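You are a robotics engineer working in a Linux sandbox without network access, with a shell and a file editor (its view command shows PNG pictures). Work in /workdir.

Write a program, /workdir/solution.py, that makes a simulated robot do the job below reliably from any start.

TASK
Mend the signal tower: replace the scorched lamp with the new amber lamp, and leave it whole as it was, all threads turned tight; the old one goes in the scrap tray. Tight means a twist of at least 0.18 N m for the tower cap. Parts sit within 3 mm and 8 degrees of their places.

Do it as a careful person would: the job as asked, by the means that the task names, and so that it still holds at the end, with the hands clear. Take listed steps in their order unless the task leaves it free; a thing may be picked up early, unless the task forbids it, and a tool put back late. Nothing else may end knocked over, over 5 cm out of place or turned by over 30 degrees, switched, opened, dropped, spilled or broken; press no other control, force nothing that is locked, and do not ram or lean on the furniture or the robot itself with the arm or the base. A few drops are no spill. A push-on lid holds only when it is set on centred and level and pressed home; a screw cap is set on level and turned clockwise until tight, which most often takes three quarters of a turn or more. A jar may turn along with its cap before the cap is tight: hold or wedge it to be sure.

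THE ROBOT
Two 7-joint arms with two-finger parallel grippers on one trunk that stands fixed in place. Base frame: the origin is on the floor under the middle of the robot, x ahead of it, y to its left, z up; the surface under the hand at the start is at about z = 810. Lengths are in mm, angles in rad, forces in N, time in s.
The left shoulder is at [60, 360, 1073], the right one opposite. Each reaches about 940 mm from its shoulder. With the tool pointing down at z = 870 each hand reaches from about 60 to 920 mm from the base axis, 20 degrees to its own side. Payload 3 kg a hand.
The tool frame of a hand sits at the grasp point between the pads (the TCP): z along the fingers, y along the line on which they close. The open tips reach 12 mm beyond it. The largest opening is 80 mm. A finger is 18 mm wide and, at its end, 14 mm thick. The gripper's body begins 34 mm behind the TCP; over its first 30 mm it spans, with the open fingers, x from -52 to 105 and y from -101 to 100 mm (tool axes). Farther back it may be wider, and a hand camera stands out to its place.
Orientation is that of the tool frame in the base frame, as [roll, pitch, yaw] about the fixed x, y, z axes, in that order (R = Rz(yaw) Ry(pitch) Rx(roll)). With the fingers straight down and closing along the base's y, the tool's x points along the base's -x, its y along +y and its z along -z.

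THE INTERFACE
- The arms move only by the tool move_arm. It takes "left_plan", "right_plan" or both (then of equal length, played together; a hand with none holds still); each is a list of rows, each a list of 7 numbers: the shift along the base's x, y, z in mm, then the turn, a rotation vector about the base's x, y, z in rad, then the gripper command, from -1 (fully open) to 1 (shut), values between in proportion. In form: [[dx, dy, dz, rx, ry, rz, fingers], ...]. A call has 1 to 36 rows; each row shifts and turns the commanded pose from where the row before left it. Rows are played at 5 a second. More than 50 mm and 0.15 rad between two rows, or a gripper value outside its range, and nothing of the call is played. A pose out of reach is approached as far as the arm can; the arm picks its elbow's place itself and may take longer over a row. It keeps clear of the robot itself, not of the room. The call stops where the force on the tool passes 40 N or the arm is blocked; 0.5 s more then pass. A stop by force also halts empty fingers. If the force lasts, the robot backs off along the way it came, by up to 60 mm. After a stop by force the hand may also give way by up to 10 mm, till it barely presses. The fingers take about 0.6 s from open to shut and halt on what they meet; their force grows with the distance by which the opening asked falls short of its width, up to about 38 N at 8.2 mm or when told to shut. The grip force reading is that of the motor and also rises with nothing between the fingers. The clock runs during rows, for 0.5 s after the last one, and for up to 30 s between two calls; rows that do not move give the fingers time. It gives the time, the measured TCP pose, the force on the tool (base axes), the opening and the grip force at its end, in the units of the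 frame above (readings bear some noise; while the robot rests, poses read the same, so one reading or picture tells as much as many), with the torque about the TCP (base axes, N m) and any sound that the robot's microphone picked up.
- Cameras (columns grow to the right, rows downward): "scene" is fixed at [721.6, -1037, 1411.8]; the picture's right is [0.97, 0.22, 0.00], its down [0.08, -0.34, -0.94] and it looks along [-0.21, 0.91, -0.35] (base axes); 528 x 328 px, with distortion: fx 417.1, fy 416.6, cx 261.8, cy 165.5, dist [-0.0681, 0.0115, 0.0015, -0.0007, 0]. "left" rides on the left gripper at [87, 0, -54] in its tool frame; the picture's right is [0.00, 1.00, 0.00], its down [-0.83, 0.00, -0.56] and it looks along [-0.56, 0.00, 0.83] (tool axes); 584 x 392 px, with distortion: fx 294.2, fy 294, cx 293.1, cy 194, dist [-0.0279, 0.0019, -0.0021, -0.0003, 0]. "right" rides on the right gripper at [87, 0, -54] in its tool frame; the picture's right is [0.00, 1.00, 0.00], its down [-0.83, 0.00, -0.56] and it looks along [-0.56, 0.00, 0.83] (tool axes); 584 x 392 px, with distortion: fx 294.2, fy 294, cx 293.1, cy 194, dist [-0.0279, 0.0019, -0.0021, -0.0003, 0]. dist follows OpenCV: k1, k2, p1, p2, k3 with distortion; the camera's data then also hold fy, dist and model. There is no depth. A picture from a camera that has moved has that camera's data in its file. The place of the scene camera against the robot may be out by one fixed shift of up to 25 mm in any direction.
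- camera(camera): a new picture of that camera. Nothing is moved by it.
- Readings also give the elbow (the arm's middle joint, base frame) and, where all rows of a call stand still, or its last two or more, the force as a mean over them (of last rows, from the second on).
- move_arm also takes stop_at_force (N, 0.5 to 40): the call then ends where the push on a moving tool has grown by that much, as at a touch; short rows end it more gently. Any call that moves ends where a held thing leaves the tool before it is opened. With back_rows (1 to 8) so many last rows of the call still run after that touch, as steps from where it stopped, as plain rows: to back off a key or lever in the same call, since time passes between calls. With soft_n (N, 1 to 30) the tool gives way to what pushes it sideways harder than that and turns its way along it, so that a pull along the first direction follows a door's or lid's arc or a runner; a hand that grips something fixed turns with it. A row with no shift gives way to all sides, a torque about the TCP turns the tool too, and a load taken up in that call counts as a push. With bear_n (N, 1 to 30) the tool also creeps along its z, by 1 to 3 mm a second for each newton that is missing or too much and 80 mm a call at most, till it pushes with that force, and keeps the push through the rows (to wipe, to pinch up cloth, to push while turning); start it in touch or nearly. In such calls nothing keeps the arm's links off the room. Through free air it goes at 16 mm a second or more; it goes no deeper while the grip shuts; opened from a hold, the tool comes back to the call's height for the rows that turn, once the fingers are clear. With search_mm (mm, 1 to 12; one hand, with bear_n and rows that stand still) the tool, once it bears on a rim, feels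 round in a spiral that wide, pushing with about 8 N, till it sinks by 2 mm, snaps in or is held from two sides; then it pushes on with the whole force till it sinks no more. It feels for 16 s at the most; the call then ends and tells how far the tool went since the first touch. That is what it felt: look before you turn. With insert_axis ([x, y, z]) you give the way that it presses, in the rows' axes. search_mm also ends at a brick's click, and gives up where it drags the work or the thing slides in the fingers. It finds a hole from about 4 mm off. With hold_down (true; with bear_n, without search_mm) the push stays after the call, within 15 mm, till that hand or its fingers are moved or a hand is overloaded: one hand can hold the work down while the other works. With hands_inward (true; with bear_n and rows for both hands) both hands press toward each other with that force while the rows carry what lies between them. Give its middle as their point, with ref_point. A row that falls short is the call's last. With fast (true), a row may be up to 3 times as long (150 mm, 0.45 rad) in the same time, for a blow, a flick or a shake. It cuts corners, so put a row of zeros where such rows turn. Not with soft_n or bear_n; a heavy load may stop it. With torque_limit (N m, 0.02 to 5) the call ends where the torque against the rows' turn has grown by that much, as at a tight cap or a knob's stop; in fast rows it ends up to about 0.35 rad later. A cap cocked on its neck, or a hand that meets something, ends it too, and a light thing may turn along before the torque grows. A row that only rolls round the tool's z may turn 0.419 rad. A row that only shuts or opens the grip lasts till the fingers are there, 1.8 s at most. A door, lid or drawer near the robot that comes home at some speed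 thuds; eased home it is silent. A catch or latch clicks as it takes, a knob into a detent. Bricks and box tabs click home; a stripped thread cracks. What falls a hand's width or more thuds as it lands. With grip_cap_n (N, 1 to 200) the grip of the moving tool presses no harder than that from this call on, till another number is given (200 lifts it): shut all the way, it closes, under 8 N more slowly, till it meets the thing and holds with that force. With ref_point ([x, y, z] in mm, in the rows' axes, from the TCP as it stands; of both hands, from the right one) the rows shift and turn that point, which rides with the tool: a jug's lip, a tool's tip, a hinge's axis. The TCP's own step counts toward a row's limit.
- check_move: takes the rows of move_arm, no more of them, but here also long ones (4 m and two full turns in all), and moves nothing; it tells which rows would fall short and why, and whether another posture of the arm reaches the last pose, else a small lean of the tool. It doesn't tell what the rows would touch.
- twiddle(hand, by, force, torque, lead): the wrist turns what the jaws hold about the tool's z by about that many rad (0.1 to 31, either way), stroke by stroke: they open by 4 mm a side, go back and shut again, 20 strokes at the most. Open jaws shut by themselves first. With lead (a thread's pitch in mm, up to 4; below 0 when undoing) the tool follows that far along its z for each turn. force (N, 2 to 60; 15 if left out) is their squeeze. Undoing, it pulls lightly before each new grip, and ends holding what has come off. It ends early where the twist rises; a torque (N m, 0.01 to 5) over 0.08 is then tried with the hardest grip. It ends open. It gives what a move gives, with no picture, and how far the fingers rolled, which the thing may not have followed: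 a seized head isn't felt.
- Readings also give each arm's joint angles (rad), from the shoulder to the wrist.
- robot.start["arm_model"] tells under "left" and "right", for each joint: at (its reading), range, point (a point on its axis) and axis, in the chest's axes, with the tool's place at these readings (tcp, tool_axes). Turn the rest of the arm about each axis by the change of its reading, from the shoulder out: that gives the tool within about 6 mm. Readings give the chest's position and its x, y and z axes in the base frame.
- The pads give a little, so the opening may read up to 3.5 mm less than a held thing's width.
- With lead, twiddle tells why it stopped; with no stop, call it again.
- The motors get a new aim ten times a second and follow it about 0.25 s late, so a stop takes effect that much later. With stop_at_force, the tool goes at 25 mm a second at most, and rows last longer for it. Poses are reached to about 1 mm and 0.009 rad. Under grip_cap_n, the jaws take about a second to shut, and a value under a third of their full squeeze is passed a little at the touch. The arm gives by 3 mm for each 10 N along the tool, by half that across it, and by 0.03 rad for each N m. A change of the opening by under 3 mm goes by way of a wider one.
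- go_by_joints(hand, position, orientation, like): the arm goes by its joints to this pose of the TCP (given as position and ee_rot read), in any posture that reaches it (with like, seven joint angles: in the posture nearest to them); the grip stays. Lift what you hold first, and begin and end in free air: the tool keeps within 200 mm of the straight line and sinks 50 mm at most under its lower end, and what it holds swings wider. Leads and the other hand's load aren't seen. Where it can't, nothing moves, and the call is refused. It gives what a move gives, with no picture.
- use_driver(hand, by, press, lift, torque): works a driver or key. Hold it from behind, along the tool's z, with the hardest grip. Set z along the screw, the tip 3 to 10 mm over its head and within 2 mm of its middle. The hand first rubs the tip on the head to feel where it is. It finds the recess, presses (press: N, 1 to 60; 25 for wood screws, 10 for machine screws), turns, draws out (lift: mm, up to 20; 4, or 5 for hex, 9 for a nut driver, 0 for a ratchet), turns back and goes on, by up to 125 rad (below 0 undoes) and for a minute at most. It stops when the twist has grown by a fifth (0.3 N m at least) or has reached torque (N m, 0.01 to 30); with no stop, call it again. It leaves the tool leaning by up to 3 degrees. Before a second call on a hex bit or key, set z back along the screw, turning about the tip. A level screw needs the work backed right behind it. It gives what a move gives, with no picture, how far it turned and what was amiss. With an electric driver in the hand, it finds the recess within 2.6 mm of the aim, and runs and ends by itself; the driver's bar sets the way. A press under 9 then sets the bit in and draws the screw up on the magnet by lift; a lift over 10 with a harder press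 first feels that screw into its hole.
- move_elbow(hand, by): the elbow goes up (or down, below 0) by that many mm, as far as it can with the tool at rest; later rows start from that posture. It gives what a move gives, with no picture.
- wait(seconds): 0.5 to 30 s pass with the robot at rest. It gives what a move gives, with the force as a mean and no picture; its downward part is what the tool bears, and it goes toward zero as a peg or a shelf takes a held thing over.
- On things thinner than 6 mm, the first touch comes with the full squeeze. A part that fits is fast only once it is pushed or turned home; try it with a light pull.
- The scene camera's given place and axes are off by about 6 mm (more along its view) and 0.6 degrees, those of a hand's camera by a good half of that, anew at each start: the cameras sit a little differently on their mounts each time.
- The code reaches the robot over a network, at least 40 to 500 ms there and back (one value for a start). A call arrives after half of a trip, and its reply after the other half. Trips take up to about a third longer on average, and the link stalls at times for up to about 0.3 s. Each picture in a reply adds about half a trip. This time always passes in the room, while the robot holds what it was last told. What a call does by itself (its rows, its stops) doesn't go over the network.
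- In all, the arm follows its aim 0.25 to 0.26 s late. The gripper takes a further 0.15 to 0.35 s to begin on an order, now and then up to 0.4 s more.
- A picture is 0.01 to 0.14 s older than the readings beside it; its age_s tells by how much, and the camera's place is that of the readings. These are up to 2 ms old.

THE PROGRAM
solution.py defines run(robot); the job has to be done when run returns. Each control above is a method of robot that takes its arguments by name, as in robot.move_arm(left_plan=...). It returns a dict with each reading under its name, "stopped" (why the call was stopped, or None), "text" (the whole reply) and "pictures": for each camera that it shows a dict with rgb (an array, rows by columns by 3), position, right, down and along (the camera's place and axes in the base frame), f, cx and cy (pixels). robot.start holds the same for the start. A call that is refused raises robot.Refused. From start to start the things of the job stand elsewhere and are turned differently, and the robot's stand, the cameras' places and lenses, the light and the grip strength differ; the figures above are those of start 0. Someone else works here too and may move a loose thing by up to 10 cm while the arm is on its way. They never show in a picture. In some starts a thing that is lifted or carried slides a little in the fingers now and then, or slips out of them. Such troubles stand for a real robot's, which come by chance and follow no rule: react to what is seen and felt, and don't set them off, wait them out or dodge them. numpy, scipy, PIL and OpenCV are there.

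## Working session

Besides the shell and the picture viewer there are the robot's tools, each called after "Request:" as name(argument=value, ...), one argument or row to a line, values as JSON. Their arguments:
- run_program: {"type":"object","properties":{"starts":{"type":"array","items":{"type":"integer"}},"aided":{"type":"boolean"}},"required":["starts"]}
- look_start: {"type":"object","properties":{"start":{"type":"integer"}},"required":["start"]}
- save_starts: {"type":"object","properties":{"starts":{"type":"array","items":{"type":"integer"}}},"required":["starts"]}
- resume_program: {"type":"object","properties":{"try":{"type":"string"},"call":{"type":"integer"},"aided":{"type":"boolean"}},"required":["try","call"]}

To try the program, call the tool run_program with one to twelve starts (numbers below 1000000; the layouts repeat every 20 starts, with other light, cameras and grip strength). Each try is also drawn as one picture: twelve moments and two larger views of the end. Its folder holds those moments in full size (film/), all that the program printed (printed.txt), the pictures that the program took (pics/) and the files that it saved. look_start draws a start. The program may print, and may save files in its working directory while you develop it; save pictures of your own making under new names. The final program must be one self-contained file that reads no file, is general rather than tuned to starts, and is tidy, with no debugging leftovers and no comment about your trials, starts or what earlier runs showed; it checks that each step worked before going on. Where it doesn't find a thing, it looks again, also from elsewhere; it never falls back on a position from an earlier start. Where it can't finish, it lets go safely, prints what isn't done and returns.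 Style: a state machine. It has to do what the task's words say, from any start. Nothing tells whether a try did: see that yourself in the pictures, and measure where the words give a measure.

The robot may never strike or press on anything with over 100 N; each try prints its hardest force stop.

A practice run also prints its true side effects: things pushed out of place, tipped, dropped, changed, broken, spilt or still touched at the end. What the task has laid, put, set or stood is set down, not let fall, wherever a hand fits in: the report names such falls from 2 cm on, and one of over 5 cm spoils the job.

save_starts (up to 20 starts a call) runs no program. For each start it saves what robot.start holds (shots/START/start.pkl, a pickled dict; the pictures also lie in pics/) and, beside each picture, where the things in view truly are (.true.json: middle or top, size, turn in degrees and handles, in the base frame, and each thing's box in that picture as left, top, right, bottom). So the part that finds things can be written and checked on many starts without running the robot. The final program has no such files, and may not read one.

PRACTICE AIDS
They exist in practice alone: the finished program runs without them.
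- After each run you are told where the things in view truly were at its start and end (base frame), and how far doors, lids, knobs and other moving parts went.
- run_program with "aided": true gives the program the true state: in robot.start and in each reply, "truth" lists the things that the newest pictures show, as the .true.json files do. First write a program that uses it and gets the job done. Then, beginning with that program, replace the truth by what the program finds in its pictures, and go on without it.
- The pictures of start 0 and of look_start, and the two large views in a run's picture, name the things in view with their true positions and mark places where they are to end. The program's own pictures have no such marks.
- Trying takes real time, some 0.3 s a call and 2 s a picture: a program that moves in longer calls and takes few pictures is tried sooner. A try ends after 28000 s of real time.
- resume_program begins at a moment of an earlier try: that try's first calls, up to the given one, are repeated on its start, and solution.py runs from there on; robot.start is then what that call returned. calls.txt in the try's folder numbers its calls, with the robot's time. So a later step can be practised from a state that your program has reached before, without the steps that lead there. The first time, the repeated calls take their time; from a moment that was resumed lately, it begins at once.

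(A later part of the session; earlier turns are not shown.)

```bash
cd /workdir; cat src/00_head.py src/50_body.py src/90_dev.py; cat dev/off.py dev/build.sh dev/lg.sh
```

```text
"""Mend the signal tower: swap the scorched lamp for the new amber one and screw the cap back on."""

import copy
from dataclasses import dataclass
from enum import Enum, auto
from itertools import combinations, product

import cv2
import numpy as np
from scipy import ndimage
from scipy.optimize import least_squares
from scipy.sparse.csgraph import dijkstra
from scipy.spatial.distance import cdist
from scipy.spatial.transform import Rotation

# Sizes of the things, in mm.
RADIUS = 25.0                # lamps and cap
LAMP_BODY = 38.0             # a lamp without its spigot: the pitch of the stack
SPIGOT_RADIUS, SPIGOT_HEIGHT, SOCKET_RADIUS = 15.0, 5.0, 15.8
CAP_HEIGHT, CAP_RIM = 24.0, 21.8
LAMP_COUNT = 4
STACK_FOOT = 85.0            # the lowest lamp's foot above the desk
FOOT_RADIUS, FOOT_HEIGHT = 60.0, 15.0
ROD_RADIUS, ROD_TOP = 3.0, 253.5
THREAD_PITCH = 1.0
TRAY_HALF = np.array([65.0, 55.0])
TRAY_HEIGHT, TRAY_FLOOR = 30.0, 4.0
NOMINAL_DESK = 810.0
LOW_HEIGHT = 45.0            # flat clutter, such as a keyboard
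UNKNOWN_HEIGHT = 360.0       # whatever is not seen to be bare desk or flat is taken to stand this high

JOINT_MARGIN = 0.1
HANDS = ("left", "right")




# ---------------------------------------------------------------- the robot

FULL_OPENING = 80.0
ROLL_STEP = 0.39
DESK_TILTS = (-33.0, 52.0)   # so far the hand can lean either way with its fingers at the desk


class Trouble(Exception):
    """A step did not go as planned."""


@dataclass
class Grip:
    """A part in a hand, with its foot and axis in the tool frame."""

    hand: str
    part: Part
    foot: np.ndarray
    axis: np.ndarray
    tries: int = 0               # at threading it on the rod

    @property
    def tilt(self):
        """The tool's tilt at which the part is upright."""
        return np.degrees(np.arctan2(self.axis[0], -self.axis[2]))

    @property
    def quarters(self):
        """Quarter turns by which the part is still short of upright when it is set down from this grip."""
        return np.ceil(max(DESK_TILTS[0] - self.tilt, self.tilt - DESK_TILTS[1], 10) / 90 - 10 / 90)

    @property
    def resting_tilt(self):
        """The tool's tilt at which the part is set down."""
        return np.clip(self.tilt - 90 * np.sign(self.tilt) * self.quarters, *DESK_TILTS)

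    def place(self, position, orientation):
        """The point on which the part would rest with the tool in this pose."""
        axis = orientation @ self.axis
        return position + orientation @ self.foot - self.part.foot_over(0, axis)


class Body:
    """The robot's latest readings and its elementary moves."""

    def __init__(self, robot):
        self.robot, self.readings = robot, robot.start
        start = robot.start
        self.arms = {hand: Arm(start["arm_model"][hand], np.array(start["chest position"]), start["chest axes"])
                     for hand in HANDS}
        self.mounts = {camera: np.zeros(6) for camera in (*HANDS, "scene")}
        self.openings = dict.fromkeys(HANDS, FULL_OPENING)
        self.grip = None             # the part that is being carried
        self.steadying = None        # the hand that is round the tower's housing
        position, orientation = self.pose("left")
        picture = start["pictures"]["left"]
        self.eye_in_tool = (picture["position"] - position) @ orientation
        self.sight_in_tool = unit(picture["along"] - 0.15 * np.array(picture["down"])) @ orientation

    def pose(self, hand):
        rotation = Rotation.from_euler("xyz", self.readings[f"{hand}_ee_rot"])
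        return np.array(self.readings[f"{hand}_position"], float), rotation.as_matrix()

    def joints(self, hand):
        return np.array(self.readings[f"{hand}_joint angles"], float)

    def width(self, hand):
        return self.readings[f"{hand}_width"]

    def moment(self, hand):
        return self.readings[f"{hand}_moment"]

    def holds(self, hand):
        return self.openings[hand] == 0 and abs(self.width(hand) - 2 * RADIUS) < 4

    def call(self, control, **arguments):
        """Use a control; returns why it was stopped, or None."""
        try:
            self.readings = getattr(self.robot, control)(**arguments)
        except self.robot.Refused as refusal:
            raise Trouble(f"{control} was refused: {refusal}") from refusal
        return self.readings["stopped"]

    def rows(self, hand, count, shift=(0, 0, 0), rotation=(0, 0, 0), **options):
        """Spread a shift and a turn evenly over so many rows."""
        row = [*(np.concatenate([shift, rotation]) / count).tolist(), 1 - 2 * self.openings[hand] / FULL_OPENING]
        for done in range(0, count, 36):
            stopped = self.call("move_arm", **{f"{hand}_plan": [row] * min(36, count - done)}, **options)
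            if stopped:
                return stopped
        return None

    def slide(self, hand, position, orientation=None, step=25.0, **options):
        """Go straight to a pose, by at most `step` mm a row."""
        here, frame = self.pose(hand)
        rotation = np.zeros(3) if orientation is None else turn_between(frame, orientation)
        count = max(np.linalg.norm(position - here) / step, np.linalg.norm(rotation) / 0.1, 1)
        return self.rows(hand, int(np.ceil(count)), position - here, rotation, **options)

    def settle(self, hand, position, orientation):
        """Make up for the little by which a move misses its pose."""
        for _ in range(3):
            if np.linalg.norm((position - self.pose(hand)[0]) * [1, 1, 0.5]) > 0.9:
                self.slide(hand, position, orientation)

    def roll(self, hand, angle, rise=0.0, step=ROLL_STEP, **options):
        """Turn about the tool's z (above zero: anticlockwise seen from behind it), drawing back by `rise`."""
        back = -self.pose(hand)[1][:, 2]
        return self.rows(hand, int(np.ceil(abs(angle) / step)), rise * back, angle * back, **options)

    def set_fingers(self, hand, opening):
        if self.openings[hand] != opening:
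            self.openings[hand] = opening
            self.rows(hand, 1)

    def swing(self, hand, q):
        """Go by the joints to a posture."""
        position, orientation = (a[0] for a in self.arms[hand].pose(q))
        stopped = self.call("go_by_joints", hand=hand, position=position.tolist(), like=q.tolist(),
                            orientation=Rotation.from_matrix(orientation).as_euler("xyz").tolist())
        if stopped:
            raise Trouble(f"the {hand} arm was stopped on its way: {stopped}")

    def in_tool(self, hand):
        """Balls of the hand and of what it holds."""
        grip = self.grip
        if grip and grip.hand == hand:
            return np.vstack([hand_balls(2 * RADIUS), grip.part.balls(grip.foot, grip.axis)])
        return hand_balls(self.width(hand))

    def placed(self, hand, balls):
        position, orientation = self.pose(hand)
        return np.column_stack([balls[:, :3] @ orientation.T + position, balls[:, 3]])

    def view(self, camera, picture):
        """A picture taken where the arms are now, with what they cover left out."""
        balls = []
        for hand in HANDS:
            own = hand_balls(self.width(hand))
            if hand == camera:
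                balls.append(self.placed(hand, own[own[:, 2] > -35] + [0, 0, 0, 1.5]))
            else:
                centres, radii = self.arms[hand].balls(self.joints(hand), own)
                balls.append(np.column_stack([centres[0], radii]))
        return View(picture, self.mounts[camera]).behind(np.vstack(balls))

    def look(self, hand):
        self.call("wait", seconds=0.5)
        return self.view(hand, self.robot.camera(camera=hand)["pictures"][hand])


# ---- dev trailer
import os, pickle, time, traceback
np.set_printoptions(precision=1, suppress=True, linewidth=200)
_D = {"n": 0, "truth": {}, "t0": time.time()}


def _log(*a):
    _print(f"[{_D['n']:3d} {time.time() - _D['t0']:4.0f}s]", *a, *_D.pop("shares", []), file=_D.get("log"), flush=True)


_print = print


def print(*a):
    if _D.get("log"):
        _log("!!", *a)
    _print(f"[{_D['n']}]", *a)


def _true(name):
    name = {"cap": "tower cap", "new lamp": "amber lamp"}.get(name, name)
    return _D["truth"].get(name)


def _grab(reply):
    for t in reply.get("truth") or []:
        if "centre" in t:
            _D["truth"][t["name"]] = t


class _Robot:
    def __init__(self, robot):
        self._r, self.start, self.Refused = robot, robot.start, robot.Refused
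        _grab(robot.start)

    def __getattr__(self, name):
        def call(**k):
            reply = getattr(self._r, name)(**k)
            _D["n"] += 1
            _grab(reply)
            if _D.get("record"):
                with open("replies.pkl", "ab") as f:
                    pickle.dump((name, k, dict(reply, pictures={c: {a: b for a, b in p.items() if a != "rgb"} for c, p in (reply.get("pictures") or {}).items()})), f)
            h = k.get("hand") or ("left" if "left_plan" in k else "right" if "right_plan" in k else None)
            if name == "go_by_joints":
                d = np.abs(np.array(reply[h + "_joint angles"]) - k["like"]).max()
                _log("  J", h, np.array(k["position"]), "dq %.2f" % d, np.round(reply[h + "_joint angles"], 2).tolist(), reply["stopped"] or "")
            elif name == "move_arm":
                rows = np.array(k[h + "_plan"])
                o = {a: b for a, b in k.items() if "plan" not in a}
                _log("  M", h[0], len(rows), rows[:, :3].sum(0), "r%.2f" % np.linalg.norm(rows[:, 3:6].sum(0)), "->", reply[h + "_position"], "F", reply[h + "_contact_force"],
                     "Mz", reply[h + "_moment"][2], "w", reply[h + "_width"], " ".join(f"{a[:6]}={b}" for a, b in o.items()), (reply["stopped"] or "")[8:110])
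            elif name == "camera":
                _log("  C", k["camera"])
            return reply
        return call


def _wrap(name, after=None, before=False):
    f = getattr(Job, name)

    def g(self, *a, **k):
        if before:
            _log(name.upper(), getattr(self.subject, "name", "") if name == "take" else "")
        r = f(self, *a, **k)
        if after:
            after(self, r)
        return r
    setattr(Job, name, g)


def _err(name, middle, axis):
    t = _true(name)
    return "" if t is None else f"err {middle - t['centre']} tilt {np.degrees(np.arccos(np.clip(axis[2], -1, 1))):.1f}/{t['tilt']}"


def _parts(job, r=None):
    _log("   parts:", "; ".join(f"{p.name} " + ("?" if p.foot is None else f"{p.foot} {_err(p.name, p.middle, p.axis)}") for p in job.room.parts if not job.room.on_rod(p)),
         "tray", job.room.tray and job.room.tray[0])


def _tower(job, r=None):
    t = _true("blue lamp")
    _log("   tower", job.room.tower, t and job.room.tower + [0, 0, 21.5] - t["centre"])


def _grip(job, r=None):
    g = job.body.grip
    p, R = job.body.pose(g.hand)
    _log("   grip", g.foot, "tilt %.1f" % g.tilt, _err(g.part.name, p + R @ (g.foot + g.part.height / 2 * g.axis), R @ g.axis))


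def _survey(job, r):
    _tower(job)
    _log("   mounts", {h: (m * [1, 1, 1, 1000, 1000, 1000]).round(1).tolist() for h, m in job.body.mounts.items() if h != "scene"}, [p.name for p in job.goal])
    if _D.get("record"): cv2.imwrite("map.png", (job.room.bare * 85 + (job.room.to_unknown > 0) * 85 + (job.room.to_clutter > 0) * 85).astype(np.uint8)[::-1, ::-1])


def _dump(job, r=None):
    state = dict(room=job.room.__dict__, mounts=job.body.mounts, grip=job.body.grip and job.body.grip.__dict__, hand=job.hand, tight=job.tight,
                 readings={k: v for k, v in job.body.readings.items() if k.startswith(("left", "right"))}, goal=job.goal, cap=job.cap, new=job.new, old=job.old, openings=job.body.openings)
    def plain(x):
        if isinstance(x, Part): return ("part", x.name)
        if isinstance(x, dict): return {k: plain(v) for k, v in x.items()}
        if isinstance(x, list): return [plain(v) for v in x]
        return x
    state = plain(state)
    state["parts"] = [p.__dict__ for p in job.room.parts]
    for k in ("to_unknown", "to_edge", "to_clutter"): state["room"][k] = state["room"][k].astype(np.float16)
    state["extra"] = {k: v for k, v in job.__dict__.items() if isinstance(v, (int, float, bool)) }
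    if _D.get("record"): pickle.dump(state, open(f"state{_D['n']:03d}.pkl", "wb"))


def _load(job, path):
    state = pickle.load(open(path, "rb"))
    parts = {p["name"]: Part(**{k: v for k, v in p.items() if k in Part.__dataclass_fields__}) for p in state["parts"]}
    def back(x):
        if isinstance(x, tuple) and isinstance(x[0], str): return parts[x[1]]
        if isinstance(x, dict): return {k: back(v) for k, v in x.items()}
        if isinstance(x, list): return [back(v) for v in x]
        return x.astype(float) if isinstance(x, np.ndarray) and x.dtype == np.float16 else x
    state = back(state)
    job.room.__dict__.update(state["room"])
    for h in HANDS: job.body.mounts[h][:] = state["mounts"][h]
    job.body.openings.update(state["openings"])
    job.body.grip = state["grip"] and Grip(**state["grip"])
    for k in ("hand", "tight", "goal", "cap", "new", "old"): setattr(job, k, state[k])
    job.room.__dict__.setdefault("shunned", [])
    job.screwed = state["extra"].get("screwed", False)


for _s in State:
    if _s.name not in ("DONE", "DECIDE"):
        _wrap(_s.name.lower(), before=True)
_wrap("decide", _dump)
_wrap("notice", _parts)
_wrap("check_tower", _tower)
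_wrap("check_grip", _grip)
_wrap("survey", _survey)
_wrap("lower", lambda job, r: _log("   gap %.1f" % r))
def _spy(name):
    f = globals()[name]
    def g(*a, **k):
        r = f(*a, **k)
        _D.setdefault("shares", []).append(f"{name[4:]}:{r[-1]:.2f}")
        return r
    globals()[name] = g
for _n in ("fit_part", "fit_held", "fit_standing", "cap_gap"):
    _spy(_n)
_go = Job.go
def _go2(self, stance, what):
    if stance:
        _log("  go", what, stance.hand, "h%.0f" % heading_of(stance.orientation), "t%.0f" % np.degrees(np.arctan2(stance.orientation[2, 0], -stance.orientation[2, 2])), "cost %.2f" % stance.cost)
    _go(self, stance, what)
Job.go = _go2


RESUME = None


def run(robot):
    _D["record"] = True
    _D["log"] = open("log.txt", "w")
    wrapped = _Robot(robot)
    if RESUME:
        wrapped.start = pickle.load(open(f"/workdir/runs/{RESUME[0]}/start.pkl", "rb"))
        _D["n"] = RESUME[1]
    pickle.dump(dict(wrapped.start), open("start.pkl", "wb"))
    job = Job(wrapped)
    if RESUME:
        path = f"/workdir/runs/{RESUME[0]}/state{RESUME[1]:03d}.pkl"
        _load(job, path)
        job.body.readings = pickle.load(open(path, "rb"))["readings"]
        job.find = lambda: State.DECIDE
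    try:
        _experiment(job) if "_experiment" in globals() else job.run()
    except Exception:
        print(traceback.format_exc())
    print("END mended", job.mended, "troubles", job.troubles, "t", "real %.0f" % (time.time() - _D["t0"]))
exec(open('/workdir/dev/base.py').read())
exec(open('/workdir/src/90_dev.py').read())
print=_print
class FakeR:
    class Refused(Exception): pass
    def __init__(s,n): s.start=pickle.load(open(f'/workdir/shots/{n%20}/start.pkl','rb'))
def load(run,n):
    j=Job(FakeR(int(run.split('start')[1]))); p=f'/workdir/runs/{run}/state{n:03d}.pkl'; _load(j,p)
    r=pickle.load(open(p,'rb')).get('readings')
    if r: j.body.readings=r
    return j
def pic(j,run,n,w=None):
    f=glob.glob(f'/workdir/runs/{run}/pics/{n:03d}_[lr]*.png')[0]; h='left' if 'left' in f else 'right'
    v=View(camlib.load(f),j.body.mounts[h])
    R=v.given_axes@np.array([[0,1,0],[-.8276,0,-.5613],[-.5613,0,.8276]]); p=v.given-R@[87,0,-54]
    b=hand_balls(w or 80); b=b[b[:,2]>-35]; v=v.behind(np.column_stack([b[:,:3]@R.T+p,b[:,3]+1.5])); v.tool=(p,R); return v
class Replay:
    class Refused(Exception): pass
    def __init__(s,run,upto=10**9):
        d=f'/workdir/runs/{run}'; s.start=pickle.load(open(d+'/start.pkl','rb')); s.q=[]; s.pics=sorted(f for f in glob.glob(d+'/pics/*.png') if '/000_' not in f)
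        with open(d+'/replies.pkl','rb') as f:
            try:
                while len(s.q)<upto: s.q.append(pickle.load(f))
            except EOFError: pass
        k=0
        for n,a,r in s.q:
            for c in r['pictures']: r['pictures'][c]['file']=s.pics[k]; k+=1
    def __getattr__(s,name):
        def call(**k):
            if not s.q: raise EOFError
            if name=='camera' or name=='wait':
                while s.q and s.q[0][0]!=name: s.q.pop(0)
            n,a,r=s.q[0]
            if n!=name: return s.last
            s.q.pop(0)
            for p in r['pictures'].values(): p['rgb']=np.array(Image.open(p['file']).convert('RGB'))
            if name!='camera': s.last=r
            return r
        return call
def replay(run,upto=10**9):
    j=Job(_Robot(Replay(run,upto)))
    try: j.run()
    except EOFError: pass
    return j
def replies(run):
    q=[None]
    with open(f'/workdir/runs/{run}/replies.pkl','rb') as f:
        try:
            while 1: q.append(pickle.load(f))
        except EOFError: pass
    return q
def tru(r,name):
    return next((t for t in r.get('truth') or [] if t['name']==name and 'centre' in t),None)
#!/bin/bash
cd /workdir
if [ "$1" = final ]; then cat src/[0-8]*.py > solution.py; else cat src/[0-9]*.py $1 > solution.py; fi
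python3 -m py_compile solution.py && rm -rf __pycache__
#!/bin/bash
# lg.sh run from to
awk -v a=$2 -v b=$3 '{n=substr($0,2,3)+0; if (n>=a && n<=b) print}' /workdir/runs/$1/log.txt | grep -v "  J \|  C \| parts: " | sed 's/ \+/ /g; s/^\[ *\([0-9]*\) *[0-9]*s\]/\1/' | cut -c1-${4:-150}
```

```bash
cd /workdir; ls runs/022_start31 runs/022_start35; head -60 runs/022_start31/log.txt | cut -c1-220
```

```text
runs/022_start31:
calls.txt
film
film.png
log.txt
map.png
pics
printed.txt
replies.pkl
solution.py
start.pkl
state030.pkl
state038.pkl
state041.pkl
state044.pkl
state047.pkl
state050.pkl
state053.pkl
state056.pkl
state060.pkl
state064.pkl
state067.pkl
state070.pkl
state073.pkl
state076.pkl
state079.pkl
state083.pkl

runs/022_start35:
calls.txt
film
film.png
log.txt
map.png
pics
printed.txt
replies.pkl
solution.py
start.pkl
state027.pkl
state033.pkl
state037.pkl
state040.pkl
state043.pkl
state046.pkl
state049.pkl
state053.pkl
state059.pkl
state062.pkl
state065.pkl
state069.pkl
state072.pkl
state074.pkl
state076.pkl
[  0    2s] FIND 
[  2    4s]   C scene
[  2   17s] SURVEY  standing:0.88
[  2   87s]    parts: new lamp ? tray [ 653.4 -257.8  810. ] part:0.74 part:0.47 part:0.74 part:0.74 part:0.46 part:0.74 part:0.74 part:0.65 part:0.74
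[  2  150s]    parts: new lamp ? tray [ 653.6 -250.7  810. ] part:0.48 part:0.26 part:-0.01 part:0.48 part:0.27 part:0.48 part:0.00 part:0.00 part:0.00
[  2  156s]   go look from right h120 t0 cost 1.07
[  3  166s]   J left [ 359.9  414.  1273.1] dq 0.01 [-0.04, -0.76, -0.08, 2.23, -0.05, 1.67, -0.1] 
[  4  168s]   J right [ 624.2   -8.5 1153.1] dq 0.04 [0.52, 0.35, 0.04, 1.39, -0.02, 1.41, 1.62] 
[  6  170s]   C right
[  6  176s]   go look from right h-100 t0 cost 0.85
[  7  180s]   J right [ 490.1   -8.3 1286.9] dq 0.01 [0.59, 0.03, 0.1, 1.48, -0.0, 1.63, 1.74] 
[  8  182s]   J right [ 631.7  -25.5 1117. ] dq 0.04 [0.5, 0.34, 0.04, 1.49, -0.01, 1.31, -0.86] 
[ 10  184s]   C right
[ 10  191s]   go look from right h0 t65 cost 0.99
[ 11  194s]   J right [ 611.7  -60.8 1159.7] dq 0.08 [0.61, 0.04, 0.03, 1.92, -0.78, 0.99, -1.06] 
[ 12  195s]   J right [ 517.9  -25.5 1164.5] dq 0.01 [0.89, -0.25, -0.15, 2.35, -1.56, 0.68, -1.25] 
[ 13  195s]   J right [ 517.9  -25.5 1044.5] dq 0.02 [0.86, -0.05, -0.12, 2.4, -1.83, 0.69, -0.87] 
[ 15  197s]   C right
[ 15  201s]   go look from left h-120 t0 cost 1.06
[ 16  204s]   J right [ 540.1 -343.2 1202. ] dq 0.02 [0.43, -0.41, -0.12, 2.31, -0.94, 1.19, -0.49] 
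[ 17  205s]   J right [ 359.8 -414.  1273.1] dq 0.00 [-0.04, -0.76, -0.08, 2.23, -0.05, 1.67, -0.1] 
[ 18  207s]   J left [ 587.5  -40.2 1188.4] dq 0.03 [0.62, 0.35, 0.04, 1.3, -0.01, 1.5, 1.7] 
[ 19  208s]   J left [ 622.8  -40.2 1153.1] dq 0.02 [0.6, 0.45, 0.02, 1.23, -0.01, 1.46, 1.67] 
[ 21  210s]   C left
[ 21  215s]   go look from left h100 t0 cost 0.96
[ 22  217s]   J left [ 587.2  -39.3 1188.3] dq 0.01 [0.62, 0.34, 0.04, 1.31, -0.01, 1.49, 1.7] 
[ 23  219s]   J left [ 630.2   -6.6 1153.1] dq 0.01 [0.56, 0.4, 0.0, 1.31, -0.0, 1.44, -0.83] 
[ 25  221s]   C left
[ 25  226s]   go look from left h0 t65 cost 0.97
[ 26  228s]   J left [ 558.    -6.3 1153.5] dq 0.01 [0.6, 0.18, 0.04, 1.62, -0.0, 1.34, -0.76] 
[ 27  229s]   J left [ 584.9   27.6 1107.7] dq 0.14 [0.7, 0.11, 0.03, 1.95, -0.89, 1.05, -0.83] 
[ 28  230s]   J left [ 517.9  -25.5 1044.5] dq 0.12 [0.94, 0.04, -0.12, 2.29, -1.74, 0.74, -0.91] 
[ 30  232s]   C left
[ 30  270s]    parts: new lamp ? tray [ 653.6 -250.7  810. ] part:1.00 part:0.66 part:0.44 part:0.29 part:0.57 part:0.48
[ 30  271s]    parts: new lamp ? tray [ 653.6 -250.7  810. ]
[ 30  284s]    parts: new lamp ? tray [ 650.7 -252.9  810. ] part:-0.16 part:0.49 part:0.22 part:0.00 part:0.00 part:0.24
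[ 30  301s]    parts: new lamp ? tray [ 650.7 -252.9  810. ] part:0.88 part:0.71 part:0.34 part:0.88 part:0.78 part:0.56 part:0.88 part:0.81 part:0.55
[ 30  308s]    parts: new lamp ? tray [ 650.7 -252.9  810. ] part:1.00 part:0.72 part:0.52 part:0.16 part:0.73 part:0.57
[ 30  313s]    parts: new lamp ? tray [ 650.5 -253.5  810. ] part:0.05 part:0.50 part:0.23
[ 30  322s]    tower [630.3 -20.3 895.9] [ 0.3 -0.3  1.4]
[ 30  322s]    mounts {'left': [0.9, -1.0, -3.7, -1.3, 4.5, 1.3], 'right': [1.8, -3.7, 4.7, -0.8, 1.0, -0.2]} ['blue lamp', 'green lamp', 'new lamp', 'red lamp', 'cap']
[ 30  322s] SEARCH 
[ 30  324s]   go look from right h-20 t45 cost 1.56
[ 31  334s]   J left [ 517.4  -25.4 1165.3] dq 0.02 [0.93, -0.14, -0.1, 2.23, -1.49, 0.74, -1.27] 
[ 32  335s]   J left [ 531.6  310.8 1243.2] dq 0.01 [0.44, -0.45, -0.09, 2.23, -0.77, 1.2, -0.68] 
[ 33  336s]   J left [ 359.9  414.  1273.1] dq 0.00 [-0.04, -0.76, -0.08, 2.23, -0.06, 1.67, -0.1] 
[ 34  338s]   J right [ 514.5 -198.3 1224.2] dq 0.03 [0.62, -0.26, -0.11, 1.99, -0.42, 1.45, -0.71] 
[ 35  339s]   J right [ 417.9  175.1 1118.3] dq 0.06 [1.3, 0.24, -0.13, 1.74, -0.81, 1.24, -1.31] 
[ 36  340s]   J right [ 502.8  175.1 1033.5] dq 0.07 [1.18, 0.44, -0.17, 1.68, -0.84, 1.04, -1.31] 
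[ 38  342s]   C right
[ 38  342s]    parts: new lamp [611.2  79.3 810.9] err [ 0.2 -0.7  1.4] tilt 0.0/0 tray [ 650.5 -253.5  810. ] part:0.93
[ 38  342s] UNSCREW 
[ 38  344s] !! UNSCREW: no clear places for one hand at the cap and the other at the housing
[ 38  344s] RECOVER 
[ 38  345s]   go look from right h0 t50 cost 0.98
[ 39  347s]   J right [ 508.9  -21.2 1185. ] dq 0.01 [0.74, -0.27, -0.01, 2.29, -1.0, 0.66, -1.73] 
[ 41  348s]   C right
[ 41  354s]    tower [630.4 -20.4 895.9] [ 0.4 -0.4  1.4] standing:0.84 standing:0.37
[ 41  367s]    parts: new lamp ? tray [ 650.6 -252.4  810. ] part:0.43 part:0.43 part:0.60 part:0.25 part:0.43 part:0.00 part:0.25
[ 41  367s] SEARCH 
```

View /workdir/runs/022_start31/map.png

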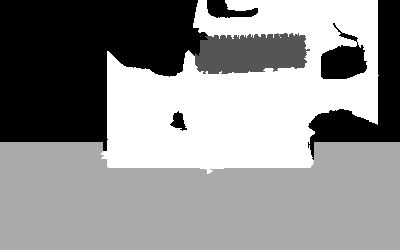

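```bash
cd /workdir; cat src/30_find.py
```

```text
# ---------------------------------------------------------------- finding things

MOUNT_ERROR = np.array([3.0, 3.0, 4.0, 0.005, 0.005, 0.005])
CELL = 4.0
GRID = np.stack(np.meshgrid(np.arange(100, 1100, CELL), np.arange(-800, 800, CELL), indexing="ij"), -1)
LEVEL_AXES = turn(np.radians(np.arange(0, 360, 7.5))[:, None] * UP)[:, :, 0]


def overhead(view, image, z):
    """An image redrawn on the grid at the level z, and the cells that it shows."""
    pixels, shown = view.see(np.dstack([GRID, np.full(GRID.shape[:2], z)]))
    return view.read(image, pixels), shown


def at_cells(values, xy):
    """Values of the grid at these places."""
    cells = np.moveaxis((xy - GRID[0, 0]) / CELL, -1, 0)
    return ndimage.map_coordinates(values, cells, order=1, mode="nearest")


def peaks(score, least, count, apart=30):
    """Cells of the highest local maxima."""
    score, found = score.copy(), []
    while len(found) < count and score.max() > least:
        cell = np.unravel_index(score.argmax(), score.shape)
        found.append(cell)
        score[np.linalg.norm(GRID - GRID[cell], axis=-1) < apart] = least
    return found


def best_nearby(view, shape, feet, axes, reach, step):
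    """Of the poses on level grids round the given ones, the one that the picture bears out best."""
    offsets = np.arange(-reach, reach + step / 2, step)
    shifts = np.stack(np.meshgrid(offsets, offsets, [0.0]), -1).reshape(-1, 1, 3)
    feet, axes = (a.reshape(-1, 3) for a in np.broadcast_arrays(feet + shifts, axes))
    best = edge_support(view, shape, feet, axes)[0].argmax()
    return feet[best], axes[best]


def fit_standing(view, shape, foot, spread):
    """Foot of an upright thing near the given one, and the share of its edges found."""
    shift, share = fit_edges(view, shape, lambda x: (foot + x, UP), spread)
    return foot + shift, share


def wall_points(foot, axis, eye):
    """Points on the side of a lamp that faces the eye."""
    toward = unit(np.cross(axis, np.cross(eye - foot, axis)))
    angle, z = (a.reshape(-1, 1) for a in np.meshgrid(np.linspace(-1, 1, 13), np.linspace(11, 32, 6)))
    return foot + z * axis + RADIUS * (np.cos(angle) * toward + np.sin(angle) * np.cross(axis, toward))


def read_lamp(views, foot):
    """Colour of the lamp that stands here (None if there is none) and the share of its side that is burnt dark."""
    shares, dark = {colour: [] for colour in HUES}, []
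    for view in views:
        pixels, shown = view.see(wall_points(foot, UP, view.eye))
        pixels = pixels[shown]
        if len(pixels) > 30:
            for colour in HUES:
                shares[colour].append(view.read(view.coloured(colour), pixels).mean())
            value = view.read(view.hsv[..., 2], pixels)
            dark.append((value < 0.5 * np.percentile(value, 80)).mean())
    if not dark:
        return None, 0.0
    colour = max(shares, key=lambda name: np.mean(shares[name]))
    return colour if np.mean(shares[colour]) > 0.3 else None, np.mean(dark)


def find_tower(views):
    """Foot of the stack of lamps: where a column of strong colours stands in all the views."""
    score = 0
    for view in views:
        mask = view.coloured()
        for z in NOMINAL_DESK + STACK_FOOT + np.linspace(12, LAMP_COUNT * LAMP_BODY - 12, 8):
            coloured, shown = overhead(view, mask, z)
            score = score + shown * (coloured - 0.4)
    for cell in peaks(ndimage.gaussian_filter(score, 2.5), 2.5, 4):
        foot, shape = np.append(GRID[cell], NOMINAL_DESK + STACK_FOOT), stack_shape(LAMP_COUNT, True)
        for view in views:
            near = fit_standing(view, shape, best_nearby(view, shape, foot, UP, 24, 3)[0], [5, 5, 1])
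            colours = {read_lamp([view], near[0] + level * LAMP_BODY * UP)[0] for level in range(LAMP_COUNT)}
            if near[1] > 0.5 and len(colours - {None}) >= LAMP_COUNT - 1:
                return near[0]
    return None


def calibrate(views, mounts, foot):
    """Foot of the whole tower, or None. The cameras' mounts are corrected (in place) so that the views agree on it."""
    shape, height, seen = stack_shape(LAMP_COUNT, True), 3 * LAMP_BODY, []
    for view in views:
        near = best_nearby(view, shape, foot, UP, 18, 2)[0]

        def place(x):
            axis = unit([x[3], x[4], 1])
            return near + x[:3] + height * (UP - axis), axis

        x, share = fit_edges(view, shape, place, [5, 5, 5, 0.01, 0.01], (9, 6, 4, 2.5, 2))
        if share > 0.65:
            seen.append((view, (near + x[:3] + height * UP - view.eye) @ view.axes, place(x)[1] @ view.axes))
    if len(seen) < len(views) - 1:
        return None

    def misses(x):
        for mount, values in zip(mounts, x[3:].reshape(-1, 6)):
            mount[:] = values
        out = [mount / MOUNT_ERROR for mount in mounts]
        for view, point, axis in seen:
            out += [(view.eye + view.axes @ point - height * UP - x[:3]) / 0.8, (view.axes @ axis - UP) / 0.004]
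        return np.concatenate(out)

    x = least_squares(misses, np.concatenate([foot, *mounts]), x_scale="jac").x
    return x[:3] if np.abs(misses(x)).max() < 6 else None


def bare_desk(views, tower, desk, least):
    """Cells that at least so many views show as the plain surface on which the tower stands, or as its shaded fringe."""
    votes = np.zeros(GRID.shape[:2], int)
    round_tower = np.abs(np.linalg.norm(GRID - tower[:2], axis=-1) - FOOT_RADIUS - 45) < 35
    for view in views:
        tone, shown = overhead(view, np.log(view.grey + 10), desk)
        shown &= overhead(view, view.coloured(), desk)[0] == 0
        slope = ndimage.gaussian_gradient_magnitude(tone, 0.8)
        plain = shown & (slope < 0.05)
        if (plain & round_tower).sum() > 300:
            tone = tone - np.median(tone[plain & round_tower])
            labels, count = ndimage.label(ndimage.binary_opening(plain & (tone > -0.72) & (tone < 0.5), iterations=2))
            surface = (np.bincount(labels[plain & round_tower], minlength=count + 1) > 40)[labels] & (labels > 0)
            fringe = shown & (slope < 0.11) & (tone > -0.95) & (tone < 0.7)
            votes += ndimage.binary_dilation(surface, iterations=6, mask=fringe)
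    return votes >= least


def low_clutter(views, desk):
    """Wide patches whose pattern is the same in the views from all sides when they are redrawn at a low level."""
    def local(values):
        return ndimage.gaussian_filter(values, 3.0)

    best = np.zeros(GRID.shape[:2])
    for z in desk + np.arange(0, LOW_HEIGHT - 10, 3.0):
        patterns = []
        for view in views:
            tone, shown = overhead(view, cv2.GaussianBlur(np.log(view.grey + 10), (0, 0), 1.0), z)
            detail = (tone - ndimage.gaussian_filter(tone, 1.5)) * shown
            patterns.append((view.eye, detail / np.sqrt(local(detail ** 2) + 0.015 ** 2), shown))
        likeness, pairs = 0, 0
        for (eye_a, a, shown_a), (eye_b, b, shown_b) in combinations(patterns, 2):
            if np.linalg.norm(eye_a - eye_b) > 70:
                likeness, pairs = likeness + local(a * b), pairs + local(1.0 * (shown_a & shown_b))
        best = np.maximum(best, likeness / (pairs + 0.5))
    return ndimage.binary_opening(best > 0.45, np.ones((3, 3)), iterations=8)


def light_patches(view, z, inner, outer):
    """Places that are lighter at the inner radius than at the outer, nearly all round."""
    tone, shown = overhead(view, np.log(view.vivid + 15), z)
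    steps = []
    for angle in np.radians(np.arange(0, 360, 22.5)):
        near, far = (np.round(r / CELL * np.array([np.cos(angle), np.sin(angle)])).astype(int) for r in (inner, outer))
        steps.append((np.roll(tone, near, (0, 1)) - np.roll(tone, far, (0, 1))) * np.roll(shown, far, (0, 1)))
    score = np.sort(np.minimum(steps, 0.4), 0)[:8].mean(0)
    return [GRID[cell] for cell in peaks(score * shown, 0.03, 4)]


def fit_tray(view, foot, axis):
    """Foot and long axis of the tray near the given ones, or None if it isn't there."""
    def place(x):
        return foot + [x[0], x[1], 0], turn(x[2] * UP) @ axis

    found = place(fit_edges(view, Tray, place, [10, 10, 0.2])[0])
    support, shown = edge_support(view, Tray, *found)
    return found if support[0] > 0.85 and shown[0] > 55 else None


def find_tray(view, desk):
    """Foot and long axis of the tray, or None."""
    for xy in light_patches(view, desk + TRAY_HEIGHT / 2, 36, 100):
        found = fit_tray(view, *best_nearby(view, Tray, np.append(xy, desk), LEVEL_AXES[:24], 16, 4))
        if found:
            return found
    return None


@dataclass(eq=False)
class Part:
    """A lamp or the cap (which has no colour). Its foot is None while its place is unknown or a hand holds it."""

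    name: str
    colour: str = None
    foot: np.ndarray = None
    axis: np.ndarray = None

    @property
    def height(self):
        return LAMP_BODY + SPIGOT_HEIGHT if self.colour else CAP_HEIGHT

    @property
    def waist(self):
        """Height at which it is gripped when it stands."""
        return 27.0 if self.colour else 16.0

    def shape(self, at_rest=True):
        return LAMP if self.colour else CAP_OUTLINE if at_rest else CAP

    @property
    def middle(self):
        return self.foot + self.height / 2 * self.axis

    @property
    def lies(self):
        return abs(self.axis[2]) < 0.5

    def rise(self, axis):
        """Height of its middle above what it rests on."""
        steep = np.minimum(np.abs(axis[..., 2:]), 1)
        return steep * self.height / 2 + np.sqrt(1 - steep * steep) * RADIUS

    def foot_over(self, place, axis):
        """Its foot when it rests on a place with its axis so."""
        return place + self.rise(axis) * UP - self.height / 2 * axis

    def balls(self, foot, axis):
        return np.append(foot + self.height / 2 * axis, np.hypot(RADIUS, self.height / 2))[None]

    def has_colour_at(self, view, foot, axis):
        """Whether the picture has this part's colour (for the cap: none) where it would be in this pose."""
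        body = foot + circles(axis, [0.8 * RADIUS]) + np.array([0.3, 0.5, 0.7])[:, None, None] * self.height * axis
        coloured = view.read(view.coloured(self.colour), view.project(body)).mean()
        from_below = unit(view.eye - foot) @ axis < -0.9
        return coloured > 0.12 or from_below if self.colour else coloured < 0.1

    def shows_other_end(self, view, foot, axis):
        """Whether the picture has the part the other way round: a lamp's top is coloured, and the cap's is plain."""
        top_shows = (view.eye - foot) @ axis > self.height / 2
        centre = foot + top_shows * min(self.height, LAMP_BODY) * axis
        pixels, shown = view.see(centre + circles(axis, [20, 15, 13, 9, 5, 2]))
        if abs(unit(view.eye - centre) @ axis) < 0.3 or not shown.all():
            return False
        if self.colour:
            return top_shows != (view.read(view.coloured(self.colour), pixels[0]).mean() > 0.35)
        tones = view.read(view.grey, pixels)
        return top_shows != (np.percentile(tones[1:], 4) > 0.8 * np.median(tones[0]))


def fit_part(view, part, foot, axis):
    """Pose of a part at rest near the given one, and how well the picture bears it out."""
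    def fit(foot, axis):
        def place(x):
            swung = turn(x[2] * UP) @ axis
            return foot + [x[0], x[1], 0] + part.height / 2 * (axis - swung), swung

        pose = place(fit_edges(view, part.shape(), place, [5, 5, 0.2])[0])
        return *pose, edge_support(view, part.shape(), *pose)[0][0] * part.has_colour_at(view, *pose)

    foot, axis, support = fit(foot, axis)
    return fit(foot + part.height * axis, -axis) if part.shows_other_end(view, foot, axis) else (foot, axis, support)


def find_part(view, part, floor, where):
    """Pose of a part that stands or lies on one of the cells `where`, or None; `floor` is the level of each cell."""
    def round_about(values, reach):
        return ndimage.gaussian_filter(values * shown, reach / CELL)

    image = 1.0 * view.coloured(part.colour) if part.colour else view.bluish / 80 * (1 - view.coloured())
    tone, shown = overhead(view, image, floor + part.height / 2)
    score = round_about(tone - round_about(tone, 45) / (round_about(1.0, 45) + 1e-6), 15)
    for cell in peaks(score * where, 0.12, 3):
        place = np.append(GRID[cell], floor[cell])
        for axes, step in ((UP, 1.5), (LEVEL_AXES[::2], 3), (-UP, 1.5)):
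            near = best_nearby(view, part.shape(), part.foot_over(place, axes), axes, 18, step)
            *pose, support = fit_part(view, part, *near)
            if support > 0.75 and view.shows_whole(part.shape(), *pose):
                return pose
    return None


def fit_stack(view, stack, foot, reach):
    """Foot of a stack of these parts within reach of the given one, and the share of its edges found."""
    lamps = sum(bool(part.colour) for part in stack)
    shape = stack_shape(lamps, lamps < len(stack))
    foot, share = fit_standing(view, shape, best_nearby(view, shape, foot, UP, reach, 4)[0], [5, 5, 0])
    return foot, share * stack[-1].has_colour_at(view, foot + (len(stack) - 1) * LAMP_BODY * UP, UP)


def cap_gap(view, foot):
    """How far the cap stands above its seat on the stack with this foot, and the share of its rim found."""
    foot = fit_standing(view, stack_shape(LAMP_COUNT, True, False), foot, [5, 5, 0])[0]
    seat = foot + LAMP_COUNT * LAMP_BODY * UP
    found, share = fit_standing(view, Round(CAP_TOP, []), seat, [0, 0, 3])
    return found[2] - seat[2], share


def fit_held(view, part, tool, foot, axis):
    """Foot in the tool frame of a part that may have slid between the pads, and the share of its edges found."""
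    position, orientation = tool

    def place(slide):
        return position + (foot + slide) @ orientation.T, orientation @ axis + 0 * slide

    offsets = np.arange(-14, 14.1, 1.0)
    slides = np.stack(np.meshgrid(offsets, [-1, 0, 1], offsets), -1).reshape(-1, 3)
    support = edge_support(view, part.shape(False), *place(slides), 2.5)[0]
    slide = slides[(support - 0.03 * np.linalg.norm(slides, axis=1)).argmax()]
    step, share = fit_edges(view, part.shape(False), lambda step: place(slide + step), [1, 0.3, 1], (5, 3, 2))
    return (foot + slide + step) * [1, 0, 1], share
```

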